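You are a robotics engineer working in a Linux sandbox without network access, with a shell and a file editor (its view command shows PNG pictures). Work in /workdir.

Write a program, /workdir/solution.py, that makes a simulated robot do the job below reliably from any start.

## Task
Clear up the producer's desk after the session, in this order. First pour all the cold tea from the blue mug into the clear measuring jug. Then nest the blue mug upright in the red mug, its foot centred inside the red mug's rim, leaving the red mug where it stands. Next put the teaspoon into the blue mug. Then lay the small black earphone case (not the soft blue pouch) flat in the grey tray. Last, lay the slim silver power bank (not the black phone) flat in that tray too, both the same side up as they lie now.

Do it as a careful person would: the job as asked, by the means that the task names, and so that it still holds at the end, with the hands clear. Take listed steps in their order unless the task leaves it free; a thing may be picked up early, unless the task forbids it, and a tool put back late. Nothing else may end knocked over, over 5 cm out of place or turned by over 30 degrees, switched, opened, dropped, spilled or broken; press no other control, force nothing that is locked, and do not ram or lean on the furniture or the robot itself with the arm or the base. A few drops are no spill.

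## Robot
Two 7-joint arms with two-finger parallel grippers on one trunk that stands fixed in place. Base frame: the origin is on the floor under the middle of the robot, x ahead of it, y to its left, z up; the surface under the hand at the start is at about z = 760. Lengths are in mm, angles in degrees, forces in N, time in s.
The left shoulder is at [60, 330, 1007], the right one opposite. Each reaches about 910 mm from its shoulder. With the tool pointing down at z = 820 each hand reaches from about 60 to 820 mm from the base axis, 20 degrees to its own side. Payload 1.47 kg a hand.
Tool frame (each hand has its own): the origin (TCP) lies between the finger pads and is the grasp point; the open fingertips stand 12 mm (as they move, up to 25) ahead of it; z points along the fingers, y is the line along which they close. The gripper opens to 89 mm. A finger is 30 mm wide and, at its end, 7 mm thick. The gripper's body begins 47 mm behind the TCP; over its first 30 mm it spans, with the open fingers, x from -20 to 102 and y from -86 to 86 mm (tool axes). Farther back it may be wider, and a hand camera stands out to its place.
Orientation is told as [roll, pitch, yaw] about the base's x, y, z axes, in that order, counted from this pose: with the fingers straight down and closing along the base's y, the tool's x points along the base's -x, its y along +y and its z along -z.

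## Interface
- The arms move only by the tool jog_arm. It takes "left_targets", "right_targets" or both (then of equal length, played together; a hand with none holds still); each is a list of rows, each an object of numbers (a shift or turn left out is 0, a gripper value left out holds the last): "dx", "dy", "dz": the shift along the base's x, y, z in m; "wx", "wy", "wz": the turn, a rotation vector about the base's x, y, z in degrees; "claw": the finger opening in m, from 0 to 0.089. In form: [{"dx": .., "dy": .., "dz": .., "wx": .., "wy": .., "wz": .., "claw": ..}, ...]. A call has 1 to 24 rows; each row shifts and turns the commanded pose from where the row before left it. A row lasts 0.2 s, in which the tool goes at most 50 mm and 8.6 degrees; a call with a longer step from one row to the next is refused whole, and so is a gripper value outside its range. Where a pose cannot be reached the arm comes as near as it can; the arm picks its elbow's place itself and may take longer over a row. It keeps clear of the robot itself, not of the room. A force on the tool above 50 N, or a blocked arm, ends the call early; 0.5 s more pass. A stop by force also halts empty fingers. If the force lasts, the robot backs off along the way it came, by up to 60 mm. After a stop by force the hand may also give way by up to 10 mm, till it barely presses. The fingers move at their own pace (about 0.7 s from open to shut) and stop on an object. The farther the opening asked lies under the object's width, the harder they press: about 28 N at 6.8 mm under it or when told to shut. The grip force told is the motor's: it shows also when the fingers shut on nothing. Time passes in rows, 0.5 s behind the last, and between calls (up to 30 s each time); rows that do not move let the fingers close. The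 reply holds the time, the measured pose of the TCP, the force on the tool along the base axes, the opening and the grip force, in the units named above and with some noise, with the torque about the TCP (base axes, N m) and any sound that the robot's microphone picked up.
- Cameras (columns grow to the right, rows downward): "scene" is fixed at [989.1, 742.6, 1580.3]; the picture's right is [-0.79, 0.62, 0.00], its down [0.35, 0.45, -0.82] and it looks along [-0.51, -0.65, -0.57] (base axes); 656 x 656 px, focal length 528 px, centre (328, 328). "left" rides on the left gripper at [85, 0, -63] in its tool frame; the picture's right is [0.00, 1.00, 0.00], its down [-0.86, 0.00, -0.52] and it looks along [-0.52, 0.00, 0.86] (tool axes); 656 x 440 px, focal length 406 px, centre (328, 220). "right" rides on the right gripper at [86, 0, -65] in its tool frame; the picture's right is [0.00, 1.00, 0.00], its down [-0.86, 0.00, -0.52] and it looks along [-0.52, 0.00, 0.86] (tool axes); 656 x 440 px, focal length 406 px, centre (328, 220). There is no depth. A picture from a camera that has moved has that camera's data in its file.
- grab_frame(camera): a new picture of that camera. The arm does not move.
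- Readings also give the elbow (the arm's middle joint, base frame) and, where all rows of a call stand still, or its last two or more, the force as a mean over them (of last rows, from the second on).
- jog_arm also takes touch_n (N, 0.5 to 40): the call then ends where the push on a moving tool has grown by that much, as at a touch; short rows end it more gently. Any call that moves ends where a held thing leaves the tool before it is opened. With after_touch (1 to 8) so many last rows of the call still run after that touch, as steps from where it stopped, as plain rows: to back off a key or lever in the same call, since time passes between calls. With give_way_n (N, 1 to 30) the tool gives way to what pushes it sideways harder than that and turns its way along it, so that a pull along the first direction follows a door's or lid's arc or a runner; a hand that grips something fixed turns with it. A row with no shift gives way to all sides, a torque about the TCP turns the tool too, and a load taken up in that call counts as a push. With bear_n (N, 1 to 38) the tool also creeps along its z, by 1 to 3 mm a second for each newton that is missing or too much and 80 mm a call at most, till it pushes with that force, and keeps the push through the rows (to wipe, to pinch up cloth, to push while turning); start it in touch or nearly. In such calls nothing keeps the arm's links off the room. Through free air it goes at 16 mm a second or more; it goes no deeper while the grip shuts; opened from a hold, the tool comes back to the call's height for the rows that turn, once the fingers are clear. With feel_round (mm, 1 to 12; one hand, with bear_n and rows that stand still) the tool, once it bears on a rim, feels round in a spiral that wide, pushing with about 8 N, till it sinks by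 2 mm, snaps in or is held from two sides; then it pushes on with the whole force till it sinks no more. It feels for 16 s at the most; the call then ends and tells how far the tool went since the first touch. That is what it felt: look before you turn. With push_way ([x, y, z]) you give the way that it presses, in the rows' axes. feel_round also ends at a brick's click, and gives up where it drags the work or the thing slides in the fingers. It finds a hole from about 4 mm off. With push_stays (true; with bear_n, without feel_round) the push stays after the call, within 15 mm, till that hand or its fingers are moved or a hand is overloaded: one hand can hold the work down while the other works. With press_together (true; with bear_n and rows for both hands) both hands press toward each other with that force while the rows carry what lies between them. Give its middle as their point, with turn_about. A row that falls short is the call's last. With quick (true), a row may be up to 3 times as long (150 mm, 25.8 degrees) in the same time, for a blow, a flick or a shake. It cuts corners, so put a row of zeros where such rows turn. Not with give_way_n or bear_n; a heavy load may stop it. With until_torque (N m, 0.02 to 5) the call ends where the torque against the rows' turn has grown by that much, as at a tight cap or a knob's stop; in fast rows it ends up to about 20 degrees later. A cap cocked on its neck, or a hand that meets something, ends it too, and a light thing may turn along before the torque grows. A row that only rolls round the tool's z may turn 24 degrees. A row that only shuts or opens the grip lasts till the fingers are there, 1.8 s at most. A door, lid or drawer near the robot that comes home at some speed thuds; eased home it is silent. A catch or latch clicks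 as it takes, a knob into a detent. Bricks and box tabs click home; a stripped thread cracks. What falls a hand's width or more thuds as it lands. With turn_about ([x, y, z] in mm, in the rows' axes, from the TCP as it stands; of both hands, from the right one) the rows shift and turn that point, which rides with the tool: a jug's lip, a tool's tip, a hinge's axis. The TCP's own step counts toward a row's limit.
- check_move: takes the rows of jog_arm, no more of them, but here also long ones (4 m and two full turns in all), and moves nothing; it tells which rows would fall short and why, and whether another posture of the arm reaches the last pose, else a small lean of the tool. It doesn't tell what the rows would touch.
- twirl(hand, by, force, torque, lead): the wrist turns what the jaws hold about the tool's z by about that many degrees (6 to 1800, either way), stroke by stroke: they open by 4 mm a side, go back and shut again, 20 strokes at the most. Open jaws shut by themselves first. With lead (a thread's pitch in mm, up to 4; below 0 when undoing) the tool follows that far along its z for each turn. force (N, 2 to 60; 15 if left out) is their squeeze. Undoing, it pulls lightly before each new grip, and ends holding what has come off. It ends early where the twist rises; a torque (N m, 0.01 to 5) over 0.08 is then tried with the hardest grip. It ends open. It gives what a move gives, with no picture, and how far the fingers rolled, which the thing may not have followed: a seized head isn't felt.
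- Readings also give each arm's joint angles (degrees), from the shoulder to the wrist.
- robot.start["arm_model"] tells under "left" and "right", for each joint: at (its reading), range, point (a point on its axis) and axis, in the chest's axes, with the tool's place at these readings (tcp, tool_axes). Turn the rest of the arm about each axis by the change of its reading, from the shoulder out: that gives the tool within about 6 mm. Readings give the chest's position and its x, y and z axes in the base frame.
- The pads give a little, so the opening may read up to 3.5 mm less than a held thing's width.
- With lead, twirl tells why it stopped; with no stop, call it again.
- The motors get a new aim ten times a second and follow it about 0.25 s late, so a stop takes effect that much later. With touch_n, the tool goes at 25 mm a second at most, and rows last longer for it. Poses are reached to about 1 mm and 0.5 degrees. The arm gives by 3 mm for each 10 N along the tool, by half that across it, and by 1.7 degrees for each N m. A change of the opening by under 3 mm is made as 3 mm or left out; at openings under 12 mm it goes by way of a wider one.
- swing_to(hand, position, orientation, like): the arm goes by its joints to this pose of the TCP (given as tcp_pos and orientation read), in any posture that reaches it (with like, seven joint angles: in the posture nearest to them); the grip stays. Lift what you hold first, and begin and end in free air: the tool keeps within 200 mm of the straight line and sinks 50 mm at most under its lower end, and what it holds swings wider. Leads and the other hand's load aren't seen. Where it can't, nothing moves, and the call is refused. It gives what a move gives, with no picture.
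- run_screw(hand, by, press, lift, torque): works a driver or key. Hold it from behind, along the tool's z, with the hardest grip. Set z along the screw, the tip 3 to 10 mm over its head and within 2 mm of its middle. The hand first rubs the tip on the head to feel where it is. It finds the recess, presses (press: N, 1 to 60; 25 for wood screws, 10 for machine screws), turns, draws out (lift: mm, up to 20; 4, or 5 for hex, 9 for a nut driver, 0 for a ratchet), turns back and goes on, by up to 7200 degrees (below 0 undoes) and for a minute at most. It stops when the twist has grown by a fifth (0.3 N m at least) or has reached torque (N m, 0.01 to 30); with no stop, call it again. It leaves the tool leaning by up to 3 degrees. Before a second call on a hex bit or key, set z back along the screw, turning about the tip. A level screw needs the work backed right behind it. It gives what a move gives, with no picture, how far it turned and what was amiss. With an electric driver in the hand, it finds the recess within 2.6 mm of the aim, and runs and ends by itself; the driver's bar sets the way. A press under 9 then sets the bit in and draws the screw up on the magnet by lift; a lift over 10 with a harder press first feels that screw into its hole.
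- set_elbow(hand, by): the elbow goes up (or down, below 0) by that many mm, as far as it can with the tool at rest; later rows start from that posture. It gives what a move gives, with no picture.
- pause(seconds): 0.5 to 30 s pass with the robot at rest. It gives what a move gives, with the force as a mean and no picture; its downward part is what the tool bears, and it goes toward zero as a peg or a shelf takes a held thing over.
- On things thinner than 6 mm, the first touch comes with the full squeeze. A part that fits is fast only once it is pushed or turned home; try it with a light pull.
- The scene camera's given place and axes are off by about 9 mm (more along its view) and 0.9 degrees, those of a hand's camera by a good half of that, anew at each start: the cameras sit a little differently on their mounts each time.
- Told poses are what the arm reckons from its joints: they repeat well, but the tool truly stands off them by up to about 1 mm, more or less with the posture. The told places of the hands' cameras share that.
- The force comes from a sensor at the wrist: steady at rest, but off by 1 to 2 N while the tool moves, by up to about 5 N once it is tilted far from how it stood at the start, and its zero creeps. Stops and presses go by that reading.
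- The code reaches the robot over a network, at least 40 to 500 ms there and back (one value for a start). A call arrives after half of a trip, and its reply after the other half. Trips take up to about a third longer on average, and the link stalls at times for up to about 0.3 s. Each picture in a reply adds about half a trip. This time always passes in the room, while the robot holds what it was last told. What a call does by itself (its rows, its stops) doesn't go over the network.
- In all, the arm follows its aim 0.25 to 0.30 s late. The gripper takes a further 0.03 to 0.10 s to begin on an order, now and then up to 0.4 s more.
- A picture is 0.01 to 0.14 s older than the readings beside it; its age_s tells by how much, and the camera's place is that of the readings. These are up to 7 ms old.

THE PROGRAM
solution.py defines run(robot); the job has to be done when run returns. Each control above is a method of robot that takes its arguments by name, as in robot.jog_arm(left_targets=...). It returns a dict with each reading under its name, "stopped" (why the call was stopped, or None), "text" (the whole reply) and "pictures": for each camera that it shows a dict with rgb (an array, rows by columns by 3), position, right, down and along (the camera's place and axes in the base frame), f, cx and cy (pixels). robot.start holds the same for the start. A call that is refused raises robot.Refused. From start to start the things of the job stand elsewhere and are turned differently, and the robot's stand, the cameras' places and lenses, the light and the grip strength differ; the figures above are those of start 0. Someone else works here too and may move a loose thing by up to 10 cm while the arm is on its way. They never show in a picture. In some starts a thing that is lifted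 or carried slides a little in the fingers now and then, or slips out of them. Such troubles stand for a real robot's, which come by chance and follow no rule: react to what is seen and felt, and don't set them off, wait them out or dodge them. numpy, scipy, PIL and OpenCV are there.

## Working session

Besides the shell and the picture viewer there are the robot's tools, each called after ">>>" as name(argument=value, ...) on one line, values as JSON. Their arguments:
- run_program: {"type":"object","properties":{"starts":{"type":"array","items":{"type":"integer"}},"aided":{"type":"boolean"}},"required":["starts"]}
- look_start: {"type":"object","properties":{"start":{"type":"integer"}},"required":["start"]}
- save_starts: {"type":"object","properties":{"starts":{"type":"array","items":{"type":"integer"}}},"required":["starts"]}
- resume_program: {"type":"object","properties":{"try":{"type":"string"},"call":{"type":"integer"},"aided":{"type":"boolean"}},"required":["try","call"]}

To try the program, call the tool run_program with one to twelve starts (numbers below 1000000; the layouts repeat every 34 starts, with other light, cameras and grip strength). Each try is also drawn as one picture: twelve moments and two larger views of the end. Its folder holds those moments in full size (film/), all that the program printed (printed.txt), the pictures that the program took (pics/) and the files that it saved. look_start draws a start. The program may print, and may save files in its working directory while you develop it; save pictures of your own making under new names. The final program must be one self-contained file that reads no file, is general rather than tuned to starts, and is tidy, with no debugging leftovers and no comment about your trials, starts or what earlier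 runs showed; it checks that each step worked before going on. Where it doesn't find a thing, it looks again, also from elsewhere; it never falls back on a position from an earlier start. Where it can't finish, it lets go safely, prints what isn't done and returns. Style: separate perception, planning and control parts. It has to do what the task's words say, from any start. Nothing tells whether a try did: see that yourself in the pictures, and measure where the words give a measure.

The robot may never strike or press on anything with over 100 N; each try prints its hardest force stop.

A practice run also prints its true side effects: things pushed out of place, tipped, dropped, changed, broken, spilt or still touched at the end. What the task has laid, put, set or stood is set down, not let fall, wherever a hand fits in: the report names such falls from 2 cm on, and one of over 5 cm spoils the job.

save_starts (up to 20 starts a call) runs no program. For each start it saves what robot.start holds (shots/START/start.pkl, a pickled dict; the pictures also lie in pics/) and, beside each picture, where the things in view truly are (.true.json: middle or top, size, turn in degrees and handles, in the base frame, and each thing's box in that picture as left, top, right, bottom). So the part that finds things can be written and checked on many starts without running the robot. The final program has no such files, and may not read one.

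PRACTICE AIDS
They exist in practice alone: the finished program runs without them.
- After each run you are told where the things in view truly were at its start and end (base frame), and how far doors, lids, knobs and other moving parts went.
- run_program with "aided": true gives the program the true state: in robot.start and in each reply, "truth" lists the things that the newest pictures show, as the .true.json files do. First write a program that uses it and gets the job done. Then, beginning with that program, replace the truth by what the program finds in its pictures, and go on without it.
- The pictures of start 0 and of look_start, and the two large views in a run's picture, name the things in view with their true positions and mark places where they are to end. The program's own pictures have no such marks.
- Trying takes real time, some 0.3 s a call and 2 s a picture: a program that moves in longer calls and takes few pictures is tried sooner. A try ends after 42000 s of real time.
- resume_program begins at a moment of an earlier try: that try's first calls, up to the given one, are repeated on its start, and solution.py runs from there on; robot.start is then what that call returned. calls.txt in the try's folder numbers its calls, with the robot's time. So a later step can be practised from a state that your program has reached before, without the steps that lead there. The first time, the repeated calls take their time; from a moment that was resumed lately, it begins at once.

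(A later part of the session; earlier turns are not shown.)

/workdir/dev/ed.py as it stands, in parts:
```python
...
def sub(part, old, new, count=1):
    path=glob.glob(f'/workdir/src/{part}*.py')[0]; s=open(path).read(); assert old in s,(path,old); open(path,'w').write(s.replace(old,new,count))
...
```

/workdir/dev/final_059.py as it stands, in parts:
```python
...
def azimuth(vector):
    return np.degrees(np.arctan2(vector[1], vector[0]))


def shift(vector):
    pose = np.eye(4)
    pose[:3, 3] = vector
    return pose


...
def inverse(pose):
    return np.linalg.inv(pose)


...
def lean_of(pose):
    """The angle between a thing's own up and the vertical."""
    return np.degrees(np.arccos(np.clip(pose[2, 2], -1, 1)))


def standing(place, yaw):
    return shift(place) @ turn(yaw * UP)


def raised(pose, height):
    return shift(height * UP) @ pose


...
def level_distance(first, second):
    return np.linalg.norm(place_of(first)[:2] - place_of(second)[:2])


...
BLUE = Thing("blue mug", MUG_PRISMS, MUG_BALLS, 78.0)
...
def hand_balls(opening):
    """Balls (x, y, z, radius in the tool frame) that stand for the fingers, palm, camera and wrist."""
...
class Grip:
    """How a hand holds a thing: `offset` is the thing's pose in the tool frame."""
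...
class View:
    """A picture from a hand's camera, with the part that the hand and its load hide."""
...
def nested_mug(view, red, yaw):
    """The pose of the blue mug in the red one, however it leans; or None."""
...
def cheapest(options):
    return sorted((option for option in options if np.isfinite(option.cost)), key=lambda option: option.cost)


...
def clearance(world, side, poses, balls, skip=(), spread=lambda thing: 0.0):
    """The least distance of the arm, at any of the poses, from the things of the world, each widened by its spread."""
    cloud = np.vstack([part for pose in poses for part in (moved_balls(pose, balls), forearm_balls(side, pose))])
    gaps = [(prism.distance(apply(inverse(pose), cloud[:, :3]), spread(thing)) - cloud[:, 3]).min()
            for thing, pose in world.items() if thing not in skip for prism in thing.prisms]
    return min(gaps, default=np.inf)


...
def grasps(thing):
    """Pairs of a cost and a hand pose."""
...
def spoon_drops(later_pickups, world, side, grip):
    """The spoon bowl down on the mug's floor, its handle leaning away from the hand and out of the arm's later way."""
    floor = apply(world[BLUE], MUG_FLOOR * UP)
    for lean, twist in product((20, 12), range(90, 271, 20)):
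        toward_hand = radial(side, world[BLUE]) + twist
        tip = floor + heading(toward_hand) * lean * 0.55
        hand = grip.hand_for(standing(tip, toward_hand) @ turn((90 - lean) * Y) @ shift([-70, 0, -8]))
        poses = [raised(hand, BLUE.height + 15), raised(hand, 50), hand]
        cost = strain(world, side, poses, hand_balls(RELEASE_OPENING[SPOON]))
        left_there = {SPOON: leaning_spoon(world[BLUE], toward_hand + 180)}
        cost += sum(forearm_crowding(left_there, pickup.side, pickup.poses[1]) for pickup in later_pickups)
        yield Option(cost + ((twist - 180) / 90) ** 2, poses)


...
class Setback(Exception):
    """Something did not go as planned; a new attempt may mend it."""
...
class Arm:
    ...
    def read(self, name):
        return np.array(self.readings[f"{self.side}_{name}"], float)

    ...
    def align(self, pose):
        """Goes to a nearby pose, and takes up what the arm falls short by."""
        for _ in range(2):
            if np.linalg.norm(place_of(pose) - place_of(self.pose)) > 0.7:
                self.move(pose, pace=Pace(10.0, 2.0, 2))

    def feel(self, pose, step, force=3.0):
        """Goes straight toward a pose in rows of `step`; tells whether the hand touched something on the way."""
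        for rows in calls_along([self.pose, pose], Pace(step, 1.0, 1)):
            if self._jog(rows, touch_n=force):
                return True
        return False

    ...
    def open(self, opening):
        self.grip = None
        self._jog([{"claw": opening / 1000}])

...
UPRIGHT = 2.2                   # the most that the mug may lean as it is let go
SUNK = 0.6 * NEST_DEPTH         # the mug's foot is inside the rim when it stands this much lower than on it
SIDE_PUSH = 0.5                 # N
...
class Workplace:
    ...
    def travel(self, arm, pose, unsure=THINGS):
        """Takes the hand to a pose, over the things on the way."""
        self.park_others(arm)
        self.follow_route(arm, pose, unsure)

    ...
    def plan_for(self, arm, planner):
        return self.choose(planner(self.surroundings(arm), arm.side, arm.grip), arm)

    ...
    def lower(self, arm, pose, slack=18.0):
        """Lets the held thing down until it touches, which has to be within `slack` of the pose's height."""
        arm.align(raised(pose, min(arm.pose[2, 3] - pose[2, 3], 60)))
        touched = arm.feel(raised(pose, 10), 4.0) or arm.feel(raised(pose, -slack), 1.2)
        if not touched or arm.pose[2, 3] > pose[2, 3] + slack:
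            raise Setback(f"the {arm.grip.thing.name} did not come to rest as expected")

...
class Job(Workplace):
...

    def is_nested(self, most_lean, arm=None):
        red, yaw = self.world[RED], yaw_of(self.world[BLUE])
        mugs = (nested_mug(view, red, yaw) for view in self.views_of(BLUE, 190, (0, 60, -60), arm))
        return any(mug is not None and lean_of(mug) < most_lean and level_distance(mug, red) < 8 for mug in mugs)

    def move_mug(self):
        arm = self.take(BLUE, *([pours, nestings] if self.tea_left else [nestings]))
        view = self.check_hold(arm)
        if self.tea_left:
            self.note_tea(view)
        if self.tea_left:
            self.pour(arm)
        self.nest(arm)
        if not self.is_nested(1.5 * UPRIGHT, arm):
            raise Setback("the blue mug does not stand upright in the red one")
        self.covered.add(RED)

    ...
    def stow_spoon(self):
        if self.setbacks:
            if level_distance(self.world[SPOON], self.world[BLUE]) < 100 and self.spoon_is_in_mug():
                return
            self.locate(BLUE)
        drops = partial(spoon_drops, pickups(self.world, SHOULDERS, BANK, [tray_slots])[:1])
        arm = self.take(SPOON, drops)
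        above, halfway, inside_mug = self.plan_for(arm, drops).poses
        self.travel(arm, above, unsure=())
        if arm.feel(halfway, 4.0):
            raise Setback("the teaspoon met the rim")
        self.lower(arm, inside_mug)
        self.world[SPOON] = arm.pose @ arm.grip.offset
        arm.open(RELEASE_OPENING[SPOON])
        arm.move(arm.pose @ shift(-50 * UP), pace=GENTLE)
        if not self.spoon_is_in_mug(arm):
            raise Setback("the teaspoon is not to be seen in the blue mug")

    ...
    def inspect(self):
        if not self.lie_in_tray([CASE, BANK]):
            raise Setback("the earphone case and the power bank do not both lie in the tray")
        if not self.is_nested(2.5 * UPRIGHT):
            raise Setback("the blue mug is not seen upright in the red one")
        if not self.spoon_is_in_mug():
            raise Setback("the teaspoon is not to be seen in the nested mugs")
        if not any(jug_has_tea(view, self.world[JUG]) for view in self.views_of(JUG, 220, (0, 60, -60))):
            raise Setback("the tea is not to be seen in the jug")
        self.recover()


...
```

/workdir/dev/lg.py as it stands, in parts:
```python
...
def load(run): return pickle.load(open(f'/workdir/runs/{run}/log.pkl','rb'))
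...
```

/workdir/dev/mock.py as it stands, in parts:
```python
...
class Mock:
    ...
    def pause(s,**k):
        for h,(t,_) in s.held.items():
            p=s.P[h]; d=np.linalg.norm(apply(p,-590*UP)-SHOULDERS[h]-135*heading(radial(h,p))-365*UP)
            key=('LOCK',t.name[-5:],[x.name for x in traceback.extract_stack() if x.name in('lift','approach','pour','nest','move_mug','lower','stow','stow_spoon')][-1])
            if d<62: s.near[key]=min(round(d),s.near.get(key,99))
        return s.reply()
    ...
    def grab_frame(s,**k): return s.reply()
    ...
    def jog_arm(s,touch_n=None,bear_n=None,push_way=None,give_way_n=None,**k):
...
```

View /workdir/dev/v.png

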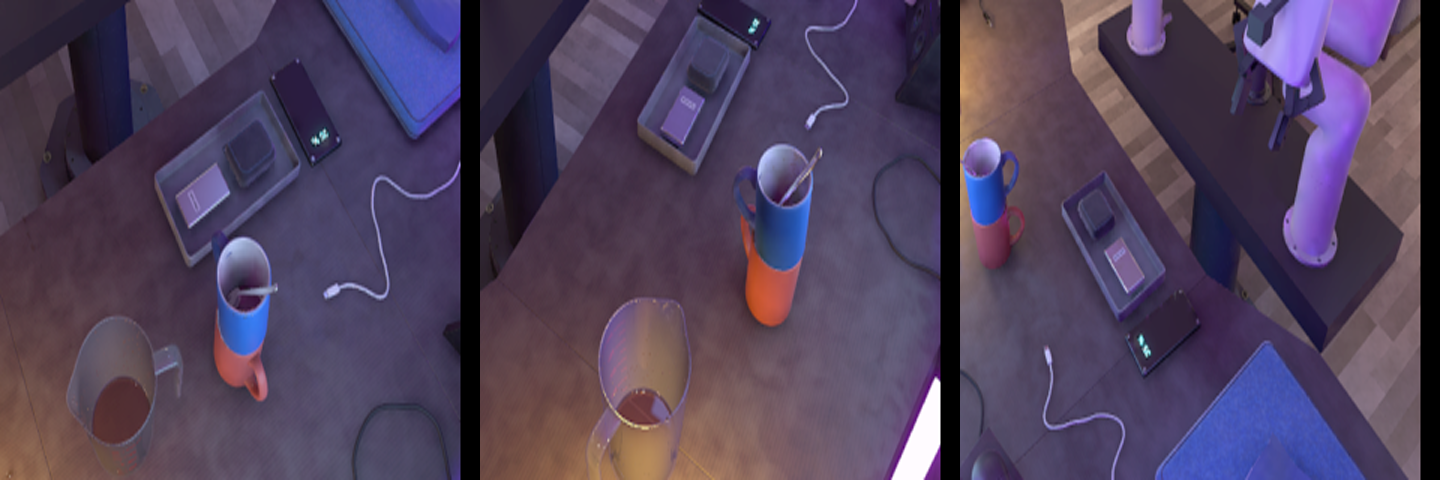

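```bash
cd /workdir && cat > dev/lean2.py <<'EOF'
import sys,glob,json,numpy as np,cv2
sys.dont_write_bytecode=True
sys.path.insert(0,'/workdir/dev')
import final_059 as S
from multiprocessing import Pool
def view(f):
    j={a:np.array(v,float) if isinstance(v,list) else v for a,v in json.load(open(f[:-3]+'json')).items()}
    j['rgb']=np.ascontiguousarray(cv2.imread(f)[:,:,::-1])
    z=-0.52*j['down']+0.854*j['along']; z/=np.linalg.norm(z); x=np.cross(j['right'],z)
    hand=np.eye(4); hand[:3]=np.column_stack([x,j['right'],z,j['position']-85.5*x+64*z])
    return S.View(j,None,hand,85.,None)
def one(d):
    F=sorted(glob.glob(d+'/pics/*.png'),key=lambda f:int(f.split('/')[-1].split('_')[0]))
    P=[json.load(open(f[:-3]+'json')) for f in F]
    # views from 190 or 240 above the nested rim, looking down
    top=760+95+91.5
    c=[(f,p) for f,p in zip(F,P) if 'scene' not in f and min(abs(p['position'][2]-top-h) for h in (190,240))<5 and p['along'][2]<-.8]
    if not c: return d,[]
    f,p=[x for x in c if abs(x[1]['position'][2]-top-190)<5][-1] if any(abs(x[1]['position'][2]-top-190)<5 for x in c) else c[0]
    a=np.array(p['along']); aim=np.array(p['position'])+a*(p['position'][2]-top)/-a[2]
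    red=S.standing(np.array([aim[0],aim[1],760.]),0); out=[]
    for f,p in c:
        try: m=S.nested_mug(view(f),red,0)
        except Exception: m=None
        if m is not None: out.append((int(f.split('/')[-1].split('_')[0]),round(float(S.lean_of(m)),1),int(S.azimuth(m[:3,2]))))
    return d,out
if __name__=='__main__':
    ds=[d for p in sys.argv[1:] for d in sorted(glob.glob(f'runs/{p}*'))]
    with Pool(4) as pool:
        for d,o in pool.imap(one,ds): print(d[5:],o)
EOF
nproc; time python dev/lean2.py 065_ 060_ 059_ 050_
```

```text
2
065_start188 [(181, 0.6, -22), (232, 0.6, -23), (307, 0.5, -21), (310, 0.5, -4)]
065_start189 [(170, 1.4, -122), (237, 0.9, -100), (313, 1.0, -109), (316, 0.8, -98)]
065_start190 [(175, 0.9, 157), (216, 0.6, 146), (297, 0.8, 147), (300, 0.7, 148)]
065_start192 [(192, 0.5, 113), (230, 0.5, 104), (319, 0.4, 112), (322, 0.5, 99)]
065_start193 [(189, 0.8, 86), (228, 0.8, 77), (312, 0.8, 89), (315, 0.8, 78)]
065_start194 [(280, 0.8, -81), (324, 2.6, 137), (401, 2.7, 151), (404, 2.6, 151)]
065_start195 [(219, 0.7, -106), (260, 4.6, -137), (352, 4.8, -137), (355, 4.6, -137)]
065_start197 [(188, 0.2, 167), (225, 0.2, -164), (305, 0.3, 175), (308, 0.2, -161)]
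065_start201 [(182, 1.2, -174), (220, 1.0, -149), (300, 1.1, -144), (303, 1.0, -149)]
065_start202 [(193, 0.1, -86), (232, 0.1, 11), (316, 0.2, -61), (320, 0.1, -1)]
065_start203 [(184, 0.2, 133), (224, 5.5, -148), (306, 5.5, -150), (309, 5.5, -148)]
065_start204 [(186, 0.6, -105), (239, 0.7, 78), (327, 0.6, 70), (330, 0.7, 73)]
060_start173 [(182, 0.6, 7), (228, 1.4, 5), (305, 1.2, 9), (309, 1.3, 7)]
060_start174 [(186, 0.7, 103), (224, 0.6, 83), (311, 0.6, 97), (315, 0.7, 93)]
060_start177 [(183, 0.5, -141), (225, 2.7, -115)]
060_start178 [(188, 0.3, -21), (228, 0.7, -22), (308, 0.5, -14), (311, 0.6, -16)]
060_start179 [(186, 0.1, 5), (251, 0.4, 10), (336, 0.3, 20), (339, 0.5, -1)]
060_start180 [(190, 0.7, -149), (236, 0.3, -143), (326, 0.3, -152), (329, 0.2, -143)]
060_start182 [(170, 0.6, -123), (212, 1.0, -131), (297, 0.7, -120), (302, 0.7, -109)]
060_start183 [(176, 1.0, -170), (245, 1.0, -155), (335, 1.0, -163), (338, 1.0, -154)]
060_start184 [(181, 0.5, 12), (226, 2.4, 171), (309, 2.5, 168), (312, 2.4, 171)]
060_start185 [(189, 0.7, 97), (261, 1.2, 64), (339, 0.7, 107), (342, 0.8, 92)]
060_start186 [(191, 0.7, 7), (234, 0.8, 20), (343, 0.5, 10), (346, 0.8, 23)]
060_start187 [(219, 1.0, -29), (261, 1.1, -26), (352, 1.1, -28), (355, 1.2, -26)]
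059_start169 [(178, 0.6, 116), (218, 0.3, 135), (295, 0.4, 138), (298, 0.3, 133)]
059_start170 [(174, 0.4, -174), (213, 0.4, -176), (303, 0.4, -176), (306, 0.4, 177)]
059_start171 [(225, 0.7, 178), (273, 0.7, 173), (363, 0.8, 171), (366, 0.8, 178)]
059_start172 [(189, 0.2, -146), (232, 0.2, -158), (313, 0.4, -127), (316, 0.2, -151)]
059_start175 [(185, 0.9, 6), (227, 0.6, -15), (320, 0.9, -1), (324, 0.9, 0)]
059_start176 [(202, 0.3, 43), (247, 0.5, 30), (337, 0.4, 27), (340, 0.5, 24)]
059_start181 [(205, 1.2, 61), (243, 1.1, 17), (326, 1.2, 61), (330, 1.2, 57)]
059_start191 [(216, 0.4, -163), (282, 0.3, -137), (369, 0.3, -167), (372, 0.2, -149)]
059_start196 [(166, 1.4, -177), (215, 1.5, 156), (302, 1.6, 155), (305, 1.5, 158)]
059_start198 [(189, 0.5, -30), (230, 0.7, -39), (324, 0.5, -27), (328, 0.7, -37)]
059_start199 [(179, 0.5, 4), (223, 0.4, 88), (314, 0.5, -9), (318, 0.6, 2)]
059_start200 [(166, 0.9, -30), (211, 0.8, 12), (300, 1.0, -35), (304, 0.9, -29)]
050_start157 [(236, 0.3, -151), (285, 0.5, -174), (387, 0.6, 178), (390, 0.4, -175)]
050_start158 [(184, 0.3, 165), (255, 1.6, -164), (341, 1.7, -163), (344, 1.6, -166)]
050_start159 [(171, 0.9, -149), (211, 0.6, -136), (299, 0.6, -120), (302, 0.6, -133)]
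050_start160 [(176, 0.9, -137), (219, 1.1, -142), (302, 0.8, -141), (305, 1.1, -128)]
050_start161 [(191, 1.1, -177), (236, 1.3, -175), (328, 1.2, -173), (331, 1.1, 179)]
050_start162 [(246, 0.6, 148), (290, 0.3, -139), (382, 0.5, -140), (386, 0.4, -128)]
050_start163 [(172, 1.2, 73), (212, 1.1, 56), (320, 1.1, 63), (323, 1.1, 54)]
050_start164 [(189, 0.3, 36), (229, 0.4, 3), (315, 0.2, 12), (319, 0.3, -11)]
050_start165 [(185, 0.8, 141), (229, 0.4, -169), (320, 0.8, 147), (324, 0.8, 146)]
050_start166 [(179, 0.4, -98), (217, 0.9, -75), (304, 0.2, -84), (308, 0.2, -96)]
050_start167 [(181, 0.8, -83), (219, 1.4, 144), (297, 1.3, 153), (300, 1.3, 141)]
050_start168 [(189, 0.3, -94), (228, 0.2, -112), (318, 0.4, -94), (321, 0.2, -120)]
real	0m14.106s
user	0m24.547s
sys	0m2.504s
```

```bash
cd /workdir && sed -n 160,206p runs/065_start203/calls.txt | tr '\n' ';'; echo; grep -n grab_frame runs/065_start203/calls.txt | wc -l; ls runs/065_start203/pics/*.png | sed 's/.*\///' | sort -n | tr '\n' ' '; echo; grep grab_frame runs/065_start203/calls.txt | cut -d' ' -f1 | tr '\n' ' '; echo; cat dev/resume.py; cat dev/build.py
```

```text
160 276.2 s jog_arm;161 278.8 s jog_arm;162 281.3 s jog_arm;163 282.5 s pause;164 282.7 s grab_frame;165 284.4 s jog_arm;166 285.4 s jog_arm;167 286.5 s pause;168 286.8 s grab_frame;169 289.3 s jog_arm;170 291.9 s jog_arm;171 292.9 s jog_arm;172 294.2 s jog_arm;173 295.4 s pause;174 296.8 s jog_arm;175 297.1 s check_move;176 300.3 s jog_arm;177 303.6 s jog_arm;178 306.2 s jog_arm;179 307.1 s jog_arm;180 310.8 s jog_arm;181 311.8 s jog_arm;182 312.7 s jog_arm;183 315.4 s jog_arm;184 318.6 s jog_arm;185 321.6 s jog_arm;186 322.7 s jog_arm;187 324.6 s jog_arm;188 325.8 s jog_arm;189 327.7 s jog_arm;190 329.0 s pause;191 329.2 s grab_frame;192 331.7 s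 jog_arm;193 333.2 s jog_arm;194 334.4 s pause;195 334.6 s grab_frame;196 335.8 s check_move;197 337.0 s jog_arm;198 339.0 s jog_arm;199 340.2 s pause;200 340.4 s grab_frame;201 342.1 s jog_arm;202 343.3 s pause;203 343.5 s grab_frame;204 344.7 s jog_arm;205 345.6 s jog_arm;206 349.2 s jog_arm;
44
000_left.png 000_right.png 000_scene.png 005_left.png 008_left.png 013_left.png 020_left.png 025_left.png 030_right.png 034_right.png 039_right.png 045_right.png 052_left.png 059_left.png 066_left.png 084_right.png 089_right.png 096_right.png 101_right.png 108_right.png 112_right.png 120_right.png 127_right.png 134_right.png 145_right.png 149_right.png 155_right.png 176_right.png 184_right.png 187_right.png 195_right.png 199_right.png 224_right.png 229_left.png 234_left.png 237_left.png 249_left.png 259_left.png 263_right.png 270_right.png 273_right.png 287_right.png 299_right.png 301_right.png 306_right.png 309_right.png 312_right.png 
4 7 11 17 21 25 28 32 37 42 48 54 67 71 77 81 87 91 98 104 110 119 123 128 147 154 157 164 168 191 195 200 203 214 223 227 233 236 249 261 263 267 270 273 
"""dev build that begins at a step with the state that a run had at a call:  RUN CALL STEP [extra code]"""
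import sys,subprocess; sys.path.insert(0,'dev')
from lg import *
run,n,step=sys.argv[1],int(sys.argv[2]),int(sys.argv[3]); extra=sys.argv[4] if len(sys.argv)>4 else ''
E=[e for e in load(run) if e['name']=='grab_frame']
upto=[e for e in E if e['n']<=n]; world={k:v.tolist() for k,v in upto[-1]['world'].items()}
first=[e for e in E if 'prepare' not in e['stack']][0]; homes={k:v.tolist() for k,v in first['world'].items()}
mounts={s:[e['mount'] for e in E if e['side']==s and e['mount'] is not None][-1] for s in('left','right')}
subprocess.run(['python','dev/build.py','dev'])
open('solution.py','a').write(f'''

_BY={{t.name:t for t in THINGS}}
def _prepare(s):
    s.world={{_BY[k]:np.array(v) for k,v in {world!r}.items()}}; s.homes={{_BY[k]:np.array(v) for k,v in {homes!r}.items()}}
    for k,v in {({k:v.tolist() for k,v in mounts.items()})!r}.items(): s.arms[k].mount=np.array(v)
    if {step}>1: s.tea_left=False; s.has_poured=True; s.covered.add(RED)
    if {step}>2: s.covered.add(SPOON)
_Job.prepare=_prepare
if {step}>1: _Job.move_mug=lambda s:None
if {step}>2: _Job.stow_spoon=lambda s:None
{extra}
''')
import sys,glob
s=''.join(open(p).read() for p in sorted(glob.glob('/workdir/src/p*.py')))
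if sys.argv[1]!='final': s+=open('/workdir/dev/harness.py').read()
open('/workdir/solution.py','w').write(s); compile(s,'solution.py','exec'); print(len(s.splitlines()),'lines')
```

```bash
cd /workdir && cat > solution.py <<'EOF'
def run(robot):
    def show(tag, r):
        print(tag, r["time_s"], r["right_tcp_pos"], r["right_orientation"], r["right_finger_gap"], r.get("right_mean force", r["right_contact_force"]), r["stopped"])
    show("start", robot.start)
    show("rest", robot.pause(seconds=1.0))
    robot.grab_frame(camera="right")
EOF
```

```text
(no output)
```

>>> resume_program(try="065_start203", call=185)

```text
start 203: the program ran to its end; ended at 324 s after 2 calls; force stops 0; side effects: teaspoon is still touched; picture: runs/066_start203/film.png
truly, at the start (base frame, mm): mug middle [499.0, -440.0, 807.0], turned 132.0 degrees; measuring jug middle [685.0, -490.0, 832.0], turned -100.0 degrees; mug middle [761.0, -217.0, 807.0], turned 154.0 degrees; teaspoon middle [458.0, -219.0, 767.0], turned 4.0 degrees; earphone case middle [533.0, 348.0, 809.0], turned -111.0 degrees; drive tray top [530.0, -20.0, 763.0], turned -90.0 degrees; slim power bank middle [758.0, -16.0, 766.0], turned -80.0 degrees; drive tray middle [530.0, -20.0, 772.0], turned -90.0 degrees
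truly, at the end (base frame, mm): mug middle [759.0, -228.0, 899.0], turned -171.0 degrees; measuring jug middle [685.0, -490.0, 832.0], turned -100.0 degrees; mug middle [761.0, -217.0, 807.0], turned 154.0 degrees; teaspoon middle [783.0, -220.0, 916.0], turned -142.0 degrees; earphone case middle [533.0, 348.0, 809.0], turned -111.0 degrees; drive tray top [530.0, -20.0, 763.0], turned -90.0 degrees; slim power bank middle [758.0, -16.0, 766.0], turned -80.0 degrees; laptop lead plug middle [744.0, 58.0, 763.0], turned -100.0 degrees; right light bar power key middle [944.0, -542.0, 960.0], slid to -0.0 (shut 0.0, open 3.0); drive tray middle [530.0, -20.0, 772.0], turned -90.0 degrees; keyboard tray middle [577.0, -153.0, 631.0], slid to 0.0 (shut 0.0, open 170.0); right light bar middle [962.0, -542.0, 1091.0], turned -90.0 degrees; desk mat middle [575.0, -50.0, 641.0], turned -90.0 degrees; soft pouch middle [537.0, 476.0, 809.0]; wide screen lead middle [1068.0, -82.0, 668.0]; padded laptop sleeve middle [515.0, 447.0, 777.0], turned -89.0 degrees
truly, parts that move: right light bar power key slides from 0 (shut) to 3 (open) mm: -0 at the start, -0 to -0 on the way, -0 at the end; microphone preamp gain knob turns from 0 (shut) to 270 (open) degrees: -0 at the start, -0 to -0 on the way, -0 at the end; keyboard tray slides from 0 (shut) to 170 (open) mm: 0 at the start, 0 to 0 on the way, 0 at the end; headphone amplifier singer level knob turns from 0 (shut) to 270 (open) degrees: -0 at the start, -0 to -0 on the way, -0 at the end
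start 321.6 [778.1, -225.0, 941.0] [0.4, 54.9, -141.3] 7.5 [0.3, 0.1, -0.1] stopped in row 11 (right hand): the force on the tool changed by as much as was asked; the commanded pose now lies on the row's line, as far along as the tool got
rest 323.2 [778.1, -225.0, 941.0] [0.4, 54.9, -141.3] 7.5 [-0.05, -0.06, -0.63] None
```

>>> resume_program(try="065_start203", call=186)

```text
start 203: the program ran to its end; ended at 325 s after 2 calls; force stops 0; side effects: tea mug is still touched; picture: runs/067_start203/film.png
truly, at the start (base frame, mm): mug middle [499.0, -440.0, 807.0], turned 132.0 degrees; measuring jug middle [685.0, -490.0, 832.0], turned -100.0 degrees; mug middle [761.0, -217.0, 807.0], turned 154.0 degrees; teaspoon middle [458.0, -219.0, 767.0], turned 4.0 degrees; earphone case middle [533.0, 348.0, 809.0], turned -111.0 degrees; drive tray top [530.0, -20.0, 763.0], turned -90.0 degrees; slim power bank middle [758.0, -16.0, 766.0], turned -80.0 degrees; drive tray middle [530.0, -20.0, 772.0], turned -90.0 degrees
truly, at the end (base frame, mm): mug middle [759.0, -229.0, 898.0], turned -170.0 degrees; measuring jug middle [685.0, -490.0, 832.0], turned -100.0 degrees; mug middle [762.0, -218.0, 808.0], turned 155.0 degrees; teaspoon middle [783.0, -221.0, 916.0], turned -142.0 degrees; earphone case middle [533.0, 348.0, 809.0], turned -111.0 degrees; slim power bank middle [758.0, -16.0, 766.0], turned -80.0 degrees; laptop lead plug middle [744.0, 58.0, 763.0], turned -100.0 degrees; right light bar power key middle [944.0, -542.0, 960.0], slid to -0.0 (shut 0.0, open 3.0); drive tray middle [530.0, -20.0, 772.0], turned -90.0 degrees; right light bar middle [962.0, -542.0, 1091.0], turned -90.0 degrees; soft pouch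 middle [537.0, 476.0, 809.0]; wide screen lead middle [1068.0, -82.0, 668.0]; padded laptop sleeve middle [515.0, 447.0, 777.0], turned -89.0 degrees
truly, parts that move: right light bar power key slides from 0 (shut) to 3 (open) mm: -0 at the start, -0 to -0 on the way, -0 at the end
start 322.7 [777.7, -226.4, 942.8] [0.5, 54.7, -141.3] 20.5 [-1.08, -0.89, 1.18] None
rest 324.4 [777.7, -226.4, 942.7] [0.5, 54.7, -141.3] 20.5 [-1.6, -1.48, 1.98] None
```

```bash
cd /workdir && cp dev/final_059.py solution.py && cat > dev/gap.py <<'EOF'
import sys,numpy as np
sys.dont_write_bytecode=True
sys.path.insert(0,'/workdir/dev')
import final_059 as S
from scipy.spatial.transform import Rotation
mug=S.standing(np.array([777.3,-225.2,760+91.5]),-171); red=S.standing(np.array([777.3,-225.2,760.]),154)
world={S.BLUE:mug,S.RED:red}
for cost,local in list(S.grasps(S.SPOON)):
    grip=S.Grip(S.SPOON,S.inverse(local))
    o=S.cheapest(S.spoon_drops([],world,'right',grip))
    if not o: print(round(cost,1),'none'); continue
    h=o[0].poses[-1]
    g=[[round(float(S.clearance({S.BLUE:mug},'right',[S.raised(h,dz)],S.hand_balls(op))),1) for dz in (4,0,-4,-8)] for op in (7,16,22)]
    print(round(cost,1),round(o[0].cost,1),np.round(h[:3,3],1),'tilt',round(np.degrees(np.arccos(-h[2,2]))),g)
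p=S.shift(np.array([778.1,-225.0,941.0])); p[:3,:3]=Rotation.from_euler('xyz',[0.4,54.9,-141.3],degrees=True).as_matrix()@S.FINGERS_DOWN
print('actual',[round(float(S.clearance({S.BLUE:mug},'right',[p],S.hand_balls(op))),1) for op in (7,16,22)])
EOF
python dev/gap.py; cp runs/066_start203/pics/*_right.png /tmp/a.png 2>/dev/null; ls runs/066_start203/pics runs/067_start203/pics; python - <<'EOF'
import cv2,glob,numpy as np
ims=[(255*(cv2.imread(sorted(glob.glob(f'/workdir/runs/{r}_start203/pics/*right.png'))[-1])/255.)**.7).astype(np.uint8) for r in('066','067')]
cv2.imwrite('/workdir/dev/v.png',np.hstack(ims))
EOF
```

```text
0.0 7.7 [ 778.9 -225.2  954.4] tilt 55 [[8.6, 6.4, 5.4, 2.1], [7.0, 4.6, 3.5, 1.2], [6.1, 3.4, 2.0, -0.7]]
1.5 9.5 [ 778.1 -223.8  954.4] tilt 55 [[8.6, 6.4, 5.4, 2.1], [7.0, 4.6, 3.5, 1.2], [6.1, 3.4, 2.0, -0.7]]
9.0 2.3 [ 770.3 -227.5  961.3] tilt 48 [[16.5, 13.7, 10.2, 6.5], [15.2, 12.2, 9.5, 5.5], [13.4, 11.0, 8.3, 5.2]]
10.5 4.1 [ 770.5 -222.5  961.3] tilt 48 [[16.5, 13.7, 10.2, 6.5], [15.2, 12.2, 9.5, 5.5], [13.4, 11.0, 8.3, 5.2]]
9.0 none
10.5 none
9.0 none
10.5 none
11.0 none
12.5 none
16.0 none
17.5 none
16.0 none
17.5 none
11.0 8.2 [ 775.1 -225.1  947.2] tilt 40 [[9.2, 6.2, 3.6, 1.7], [7.4, 4.0, 1.1, -1.0], [6.4, 2.8, -0.5, -3.1]]
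12.5 10.4 [ 775.5 -226.6  947.2] tilt 40 [[9.2, 6.2, 3.6, 1.7], [7.4, 4.0, 1.1, -1.0], [6.4, 2.8, -0.5, -3.1]]
16.0 none
17.5 none
16.0 none
17.5 none
11.0 none
12.5 none
16.0 none
17.5 none
16.0 none
17.5 none
actual [-3.3, -3.4, -3.7]
runs/066_start203/pics:
221_right.json
221_right.png

runs/067_start203/pics:
223_right.json
223_right.png
```

View /workdir/dev/v.png

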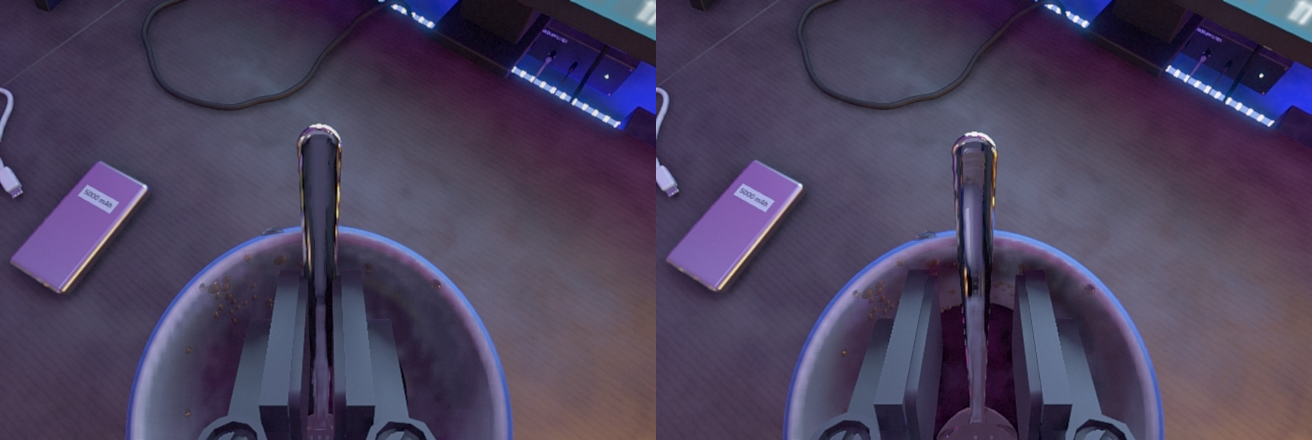

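```bash
cd /workdir && cat > solution.py <<'EOF'
def run(robot):
    r = robot.pause(seconds=1.0)
    f0 = r["right_mean force"]
    print("start", r["right_tcp_pos"], r["right_orientation"], r["right_finger_gap"])
    robot.grab_frame(camera="right")
    while r["right_tcp_pos"][2] > 944:
        robot.jog_arm(right_targets=[{"dz": -0.0015}])
        r = robot.pause(seconds=1.0)
        print(r["right_tcp_pos"][2], [round(a - b, 2) for a, b in zip(r["right_mean force"], f0)], r["right_finger_gap"])
    robot.grab_frame(camera="right")
EOF
```

```text
(no output)
```

>>> resume_program(try="065_start203", call=183)

```text
start 203: the program ran to its end; ended at 358 s after 33 calls; force stops 0; side effects: teaspoon is still touched; picture: runs/068_start203/film.png
truly, at the start (base frame, mm): mug middle [499.0, -440.0, 807.0], turned 132.0 degrees; measuring jug middle [685.0, -490.0, 832.0], turned -100.0 degrees; mug middle [761.0, -217.0, 807.0], turned 154.0 degrees; teaspoon middle [458.0, -219.0, 767.0], turned 4.0 degrees; earphone case middle [533.0, 348.0, 809.0], turned -111.0 degrees; drive tray top [530.0, -20.0, 763.0], turned -90.0 degrees; slim power bank middle [758.0, -16.0, 766.0], turned -80.0 degrees; drive tray middle [530.0, -20.0, 772.0], turned -90.0 degrees
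truly, at the end (base frame, mm): mug middle [759.0, -228.0, 899.0], turned -171.0 degrees; measuring jug middle [685.0, -490.0, 832.0], turned -100.0 degrees; mug middle [761.0, -217.0, 807.0], turned 154.0 degrees; teaspoon middle [784.0, -219.0, 917.0], turned -143.0 degrees; earphone case middle [533.0, 348.0, 809.0], turned -111.0 degrees; drive tray top [530.0, -20.0, 763.0], turned -90.0 degrees; slim power bank middle [758.0, -16.0, 766.0], turned -80.0 degrees; laptop lead plug middle [744.0, 58.0, 763.0], turned -100.0 degrees; right light bar power key middle [944.0, -542.0, 960.0], slid to -0.0 (shut 0.0, open 3.0); drive tray middle [530.0, -20.0, 772.0], turned -90.0 degrees; keyboard tray middle [577.0, -153.0, 631.0], slid to 0.0 (shut 0.0, open 170.0); right light bar middle [962.0, -542.0, 1091.0], turned -90.0 degrees; desk mat middle [575.0, -50.0, 641.0], turned -90.0 degrees; soft pouch middle [537.0, 476.0, 809.0]; wide screen lead middle [1068.0, -82.0, 668.0]; padded laptop sleeve middle [515.0, 447.0, 777.0], turned -89.0 degrees
truly, parts that move: right light bar power key slides from 0 (shut) to 3 (open) mm: -0 at the start, -0 to -0 on the way, -0 at the end; microphone preamp gain knob turns from 0 (shut) to 270 (open) degrees: -0 at the start, -0 to -0 on the way, -0 at the end; keyboard tray slides from 0 (shut) to 170 (open) mm: 0 at the start, 0 to 0 on the way, 0 at the end; headphone amplifier singer level knob turns from 0 (shut) to 270 (open) degrees: -0 at the start, -0 to -0 on the way, -0 at the end
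start [778.4, -224.1, 965.2] [0.1, 55.2, -142.1] 8.0
963.0 [-0.06, 0.0, -0.07] 8.0
961.9 [-0.04, -0.04, -0.07] 8.0
960.9 [0.09, 0.09, -0.07] 8.0
958.9 [-0.06, 0.05, 0.06] 8.0
957.8 [-0.11, 0.05, 0.12] 8.0
955.4 [0.01, 0.06, 0.15] 8.0
954.5 [-0.02, 0.0, 0.16] 8.0
953.4 [-0.11, 0.02, 0.19] 8.0
951.4 [0.1, 0.2, 0.65] 8.0
951.1 [0.85, 0.62, 2.92] 8.0
948.3 [0.08, 0.08, 0.14] 8.0
947.7 [0.7, 0.59, 2.41] 8.0
945.4 [-0.17, 0.05, 0.05] 7.5
944.5 [0.1, 0.2, 1.16] 7.5
942.6 [-0.02, 0.14, 0.26] 7.5
```

```bash
cd /workdir && cp dev/final_059.py solution.py && cat dev/ed.py && cat dev/harness.py && grep -n "def find" -A48 src/p3b_things.py | head -150
```

```text
import glob
def sub(part, old, new, count=1):
    path=glob.glob(f'/workdir/src/{part}*.py')[0]; s=open(path).read(); assert old in s,(path,old); open(path,'w').write(s.replace(old,new,count))
def between(part, a, b, new):
    path=glob.glob(f'/workdir/src/{part}*.py')[0]; s=open(path).read(); i=s.index(a); j=s.index(b,i) if b else len(s); open(path,'w').write(s[:i]+new+s[j:])


# ---------------- practice harness
import pickle, time as _time, traceback
LOG = []; STATE = dict(truth=[], calls=0, known={}, err={})
NAMES = {'measuring jug': (JUG, 13.5, 0), 'teaspoon': (SPOON, 0, 0), 'earphone case': (CASE, 0, 90), 'slim power bank': (BANK, 0, 90), 'drive tray': (TRAY, 0, 0)}
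def true_poses(truth):
    out = {}; mugs = []
    for t in truth or []:
        if 'centre' not in t:
            if t['name'] == 'drive tray' and TRAY not in out: out[TRAY] = (standing([*t['top'][:2], DESK], t['yaw']), 0)
            continue
        c = np.array(t['centre'], float)
        if t['name'] == 'mug':
            p = c - 19 * heading(t['yaw']); p[2] = c[2] - 47.3; mugs.append((standing(p, t['yaw']), t['tilt']))
        elif t['name'] in NAMES:
            th, off, dy = NAMES[t['name']]; p = c - off * heading(t['yaw']); p[2] = c[2] - th.height / 2
            out[th] = (standing(p, t['yaw'] + dy), t['tilt'])
    K = STATE['known']
    if len(mugs) == 2: out[BLUE], out[RED] = mugs
    elif len(mugs) == 1 and RED in K:
        out[RED if np.linalg.norm(place_of(mugs[0][0]) - place_of(K[RED][0])) < 3 else BLUE] = mugs[0]
    for th, (p, tl) in out.items():
        if p[2, 3] < DESK + 1.2: p[2, 3] = DESK
    return out
class Spy:
    def __init__(s, robot): s._r = robot; s.start = robot.start; s.Refused = robot.Refused; s.job = None; s.last = robot.start; s.note(robot.start, 'start')
    def note(s, r, name):
        T = true_poses(r.get('truth')); K = STATE['known']
        for th, (p, tl) in T.items():
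            held = s.job and any(a.grip and a.grip.thing is th for a in s.job.arms.values())
            if th in K and not held and not K[th][2] and np.linalg.norm(place_of(p) - place_of(K[th][0])) > 3 and not (th is SPOON and p[2, 3] > 850):
                print('  TRUTH moved', th.name, np.round(place_of(K[th][0])), '->', np.round(place_of(p)), 'tilt', tl, 'call', STATE['calls'], name)
            K[th] = (p, tl, held)
        STATE['truth'] = r.get('truth'); STATE['T'] = T
    def __getattr__(s, name):
        f = getattr(s._r, name)
        def g(**kw):
            STATE['calls'] += 1
            r = f(**kw); s.note(r, name)
            if name not in ('grab_frame', 'check_move'): s.last = r
            e = dict(n=STATE['calls'], name=name, kw=kw, r={k: v for k, v in r.items() if k != 'pictures'}, stack=[x.name for x in traceback.extract_stack()[:-1] if x.name in STACK])
            if name == 'grab_frame':
                side = kw['camera']; a = s.job.arms[side]
                e.update(side=side, pic={k: v for k, v in r['pictures'][side].items() if k != 'rgb'}, hand=a.pose, opening=a.opening, mount=a.mount,
                         grip=a.grip and (a.grip.thing.name, a.grip.offset.copy()), world={t.name: p.copy() for t, p in s.job.world.items()},
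                         true={t.name: v for t, v in STATE['T'].items()}, known={t.name: v[:2] for t, v in STATE['known'].items()}, finds=[])
                STATE['e'] = e
            if name == 'check_move' and 'short' in r['text']: STATE['short'] = STATE.get('short', 0) + 1
            if r.get('stopped') and 'as much as' not in r['stopped']: print('  stop', STATE['calls'], r['stopped'][:110])
            LOG.append(e); return r
        return g
STACK = {'locate', 'calibrate', 'take', 'lift', 'put_back', 'approach', 'pour', 'nest', 'seat', 'is_nested', 'spoon_is_in_mug', 'lie_in_tray', 'stow_spoon', 'stow', 'hover_over', 'move_mug', 'prepare', 'inspect', 'nest_anew', 'recover', 'lower'}
def _spy(name, tell):
    f = globals()[name]
    def g(*a):
        r = f(*a); tell(r, *a); return r
    globals()[name] = g
def _note(what, r): STATE['e']['finds'].append((what, r))
def _found(r, view, thing, before):
    who = [x.name for x in traceback.extract_stack()]
    if 'take_stock' in who: return
    _note(thing.name, r and (r.merit, r.pose))
    if r is None and 'sight' in who and STATE['e']['stack'][-1] != 'pour': print('  miss', thing.name, STATE['calls'], STATE['e']['stack'][-1])
    if r and thing in STATE['T'] and ('sight' in who or r.merit > SURE):
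        d = level_distance(r.pose, STATE['T'][thing][0])
        if d > 5: print('  off', thing.name, round(d, 1), 'merit %.2f' % r.merit, STATE['calls'], STATE['e']['stack'][-1])
def _mug(what):
    def tell(r, view, *a):
        _note(what, r)
        if r is None: print('  miss', what, STATE['calls'], STATE['e']['stack'][-1])
        elif lean_of(r) > (1.8 if STATE['e']['stack'][-1] in ('seat', 'is_nested') else 5): print('  lean', what, round(lean_of(r), 1), 'true', STATE['T'].get(BLUE, (0, None))[1], STATE['calls'])
    return tell
_spy('find', _found); _spy('held_mug', _mug('held')); _spy('nested_mug', _mug('nested'))
_spy('calibrated_mount', lambda r, views: r is None and print('  no mount', STATE['calls'], len(views)))
_run, _Job = run, Job
def run(robot):
    spy = Spy(robot); t0 = _time.process_time()
    class J(_Job):
        def __init__(s, r): super().__init__(r); spy.job = s
        def attempt(s, step):
            ok = super().attempt(step); STATE.setdefault('steps', []).append(STATE['calls']); return ok
        def take_stock(s, views):
            super().take_stock(views); K = STATE['known']
            bad = {t.name: round(level_distance(s.world[t], K[t][0])) if t in s.world else None for t in THINGS if t in K and (t not in s.world or level_distance(s.world[t], K[t][0]) > 8)}
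            if bad: print('  stock', bad, STATE['calls'])
    globals()['Job'] = J
    try: _run(spy)
    finally:
        pickle.dump(LOG, open('log.pkl', 'wb')); print('  steps', STATE.get('steps'), 'tilts', [STATE['known'][t][1] for t in (BLUE, RED, CASE, BANK) if t in STATE['known']], 'short', STATE.get('short'), 'cpu %.0f' % (_time.process_time() - t0))
211:def find(view, thing, before):
212-    """The best sighting of a thing that was last seen at `before`, or None."""
213-    best = best_of(sightings(view, thing, before))
214-    if best and before is not None and thing in TWO_ENDED and best.fitted[:3, 0] @ before[:3, 0] < 0:
215-        return replace(best, fitted=best.fitted @ turn(180 * UP))
216-    if best is None or thing not in (BLUE, RED):
217-        return best
218-    yaws, contrast = handle_contrast(view, thing, best.fitted)
219-    if contrast.max() > 0.12:
220-        return Sighting(best.merit + contrast.max(), best.fitted @ turn(yaws[contrast.argmax()] * UP), best.level)
221-    if before is not None and level_distance(best.pose, before) < AS_EXPECTED:
222-        return Sighting(best.merit, standing(place_of(best.fitted), yaw_of(before)), best.level)
223-    return best if thing is RED or best.level == NESTED else None
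224-
225-
226-def best_rim(view, guesses):
227-    """The pose, turned as one of the guesses, at which a mug's rim fits a close view best; or None."""
228-    poses = [fit(view, [MUG_RIM], guess, (0, 1, 2), 7, view.near) for guess in guesses]
229-    supports = [evidence(view, [MUG_RIM], pose, view.near)[1][0] for pose in poses]
230-    return poses[np.argmax(supports)] if max(supports) > 0.55 else None
231-
232-
233-def upper_tints(view, pose, height, distances):
234-    """How blue the picture is beside the upper arc of a ring round a mug, at some distances out from its wall."""
235-    ring = circle(39.0, height)
236-    rows = view.project(apply(pose, ring.points))[:, 1]
237-    arc = ring.part(rows < np.percentile(rows, 25))
238-    spots = np.array([apply(pose, around(arc, distance)) for distance in distances])
239-    return np.median(glaze(BLUE, np.log(sample(view.rgb, view.project(spots)) + 8)), axis=1).mean()
240-
241-
242-def swung_mug(view):
243-    """The rough pose of a held mug that has swung so far that its blue wall shows beyond its rim; or None."""
244-    expected, best, pose = view.grip.offset, 0.0, None
245-    pivot = shift(top_of(BLUE, expected))
246-    for swing, slid in product(range(-30, 61, 2), range(-24, 25, 3)):
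247-        guess = view.hand @ shift(slid * X) @ pivot @ turn(swing * Y) @ inverse(pivot) @ expected
248-        rim, foot = (view.project(apply(guess, ring.points))[:, 1].min() for ring in (MUG_RIM, MUG_BOTTOM))
249-        if 20 < foot < rim - 40:
250-            wall = min(upper_tints(view, guess, *band) for band in ((5, (-1, -3, -5)), (50, (0,)), (85, (0,))))
251-            steps = (wall - upper_tints(view, guess, 5, (1, 3, 5)), wall - upper_tints(view, guess, 94, (-1, -3, -5)))
252-            if min(steps) > 0.25 and sum(steps) > best:
253-                best, pose = sum(steps), guess
254-    return pose
255-
256-
257-def held_mug(view):
258-    """The pose of the mug in the hand, where it may have slid and swung between the pads; or None."""
259-    offset = view.grip.offset
```

```bash
cd /workdir && diff -r src dev/src_059 && python - <<'EOF'
exec(open('dev/ed.py').read())
sub('p4','poses = [raised(hand, BLUE.height + 15), raised(hand, 50), hand]','poses = [raised(hand, BLUE.height + 15), raised(hand, 18), hand]')
sub('p7','''        above, halfway, inside_mug = self.plan_for(arm, drops).poses
        self.travel(arm, above, unsure=())
        if arm.feel(halfway, 4.0):
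            raise Setback("the teaspoon met the rim")
        self.lower(arm, inside_mug)
''','''        above, near_floor, at_floor = self.plan_for(arm, drops).poses
        self.travel(arm, above, unsure=())
        arm.align(above)
        if arm.feel(near_floor, 4.0):
            raise Setback("the teaspoon met the mug too early")
        arm.feel(at_floor, 1.2)     # no deeper: the teaspoon turns in the pads under too light a push to be felt
''')
sub('p7','''    def is_nested(self, most_lean, arm=None):''','''    def is_nested(self, arm=None):''')
sub('p7','lean_of(mug) < most_lean and level_distance(mug, red) < 8','lean_of(mug) < ASKEW and level_distance(mug, red) < 8')
sub('p7','self.is_nested(1.5 * UPRIGHT, arm)','self.is_nested(arm)')
sub('p7','self.is_nested(2.5 * UPRIGHT)','self.is_nested()')
sub('p6','''SUNK = 0.6''','''ASKEW = 3.3                     # a nested mug that is seen to lean this far does not count as upright
SUNK = 0.6''')
EOF
python dev/build.py final && python dev/lint.py && diff dev/final_059.py solution.py; cp solution.py dev/final_069.py; rm -rf dev/src_069; cp -r src dev/src_069
```

```text
1946 lines
used once: ['__post_init__']
long: []
[]
1242c1242
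<         poses = [raised(hand, BLUE.height + 15), raised(hand, 50), hand]
---
>         poses = [raised(hand, BLUE.height + 15), raised(hand, 18), hand]
1492a1493
> ASKEW = 3.3                     # a nested mug that is seen to lean this far does not count as upright
1847c1848
<     def is_nested(self, most_lean, arm=None):
---
>     def is_nested(self, arm=None):
1850c1851
<         return any(mug is not None and lean_of(mug) < most_lean and level_distance(mug, red) < 8 for mug in mugs)
---
>         return any(mug is not None and lean_of(mug) < ASKEW and level_distance(mug, red) < 8 for mug in mugs)
1860c1861
<         if not self.is_nested(1.5 * UPRIGHT, arm):
---
>         if not self.is_nested(arm):
1881c1882
<         above, halfway, inside_mug = self.plan_for(arm, drops).poses
---
>         above, near_floor, at_floor = self.plan_for(arm, drops).poses
1883,1885c1884,1887
<         if arm.feel(halfway, 4.0):
<             raise Setback("the teaspoon met the rim")
<         self.lower(arm, inside_mug)
---
>         arm.align(above)
>         if arm.feel(near_floor, 4.0):
>             raise Setback("the teaspoon met the mug too early")
>         arm.feel(at_floor, 1.2)     # no deeper: the teaspoon turns in the pads under too light a push to be felt
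1923c1925
<         if not self.is_nested(2.5 * UPRIGHT):
---
>         if not self.is_nested():
```

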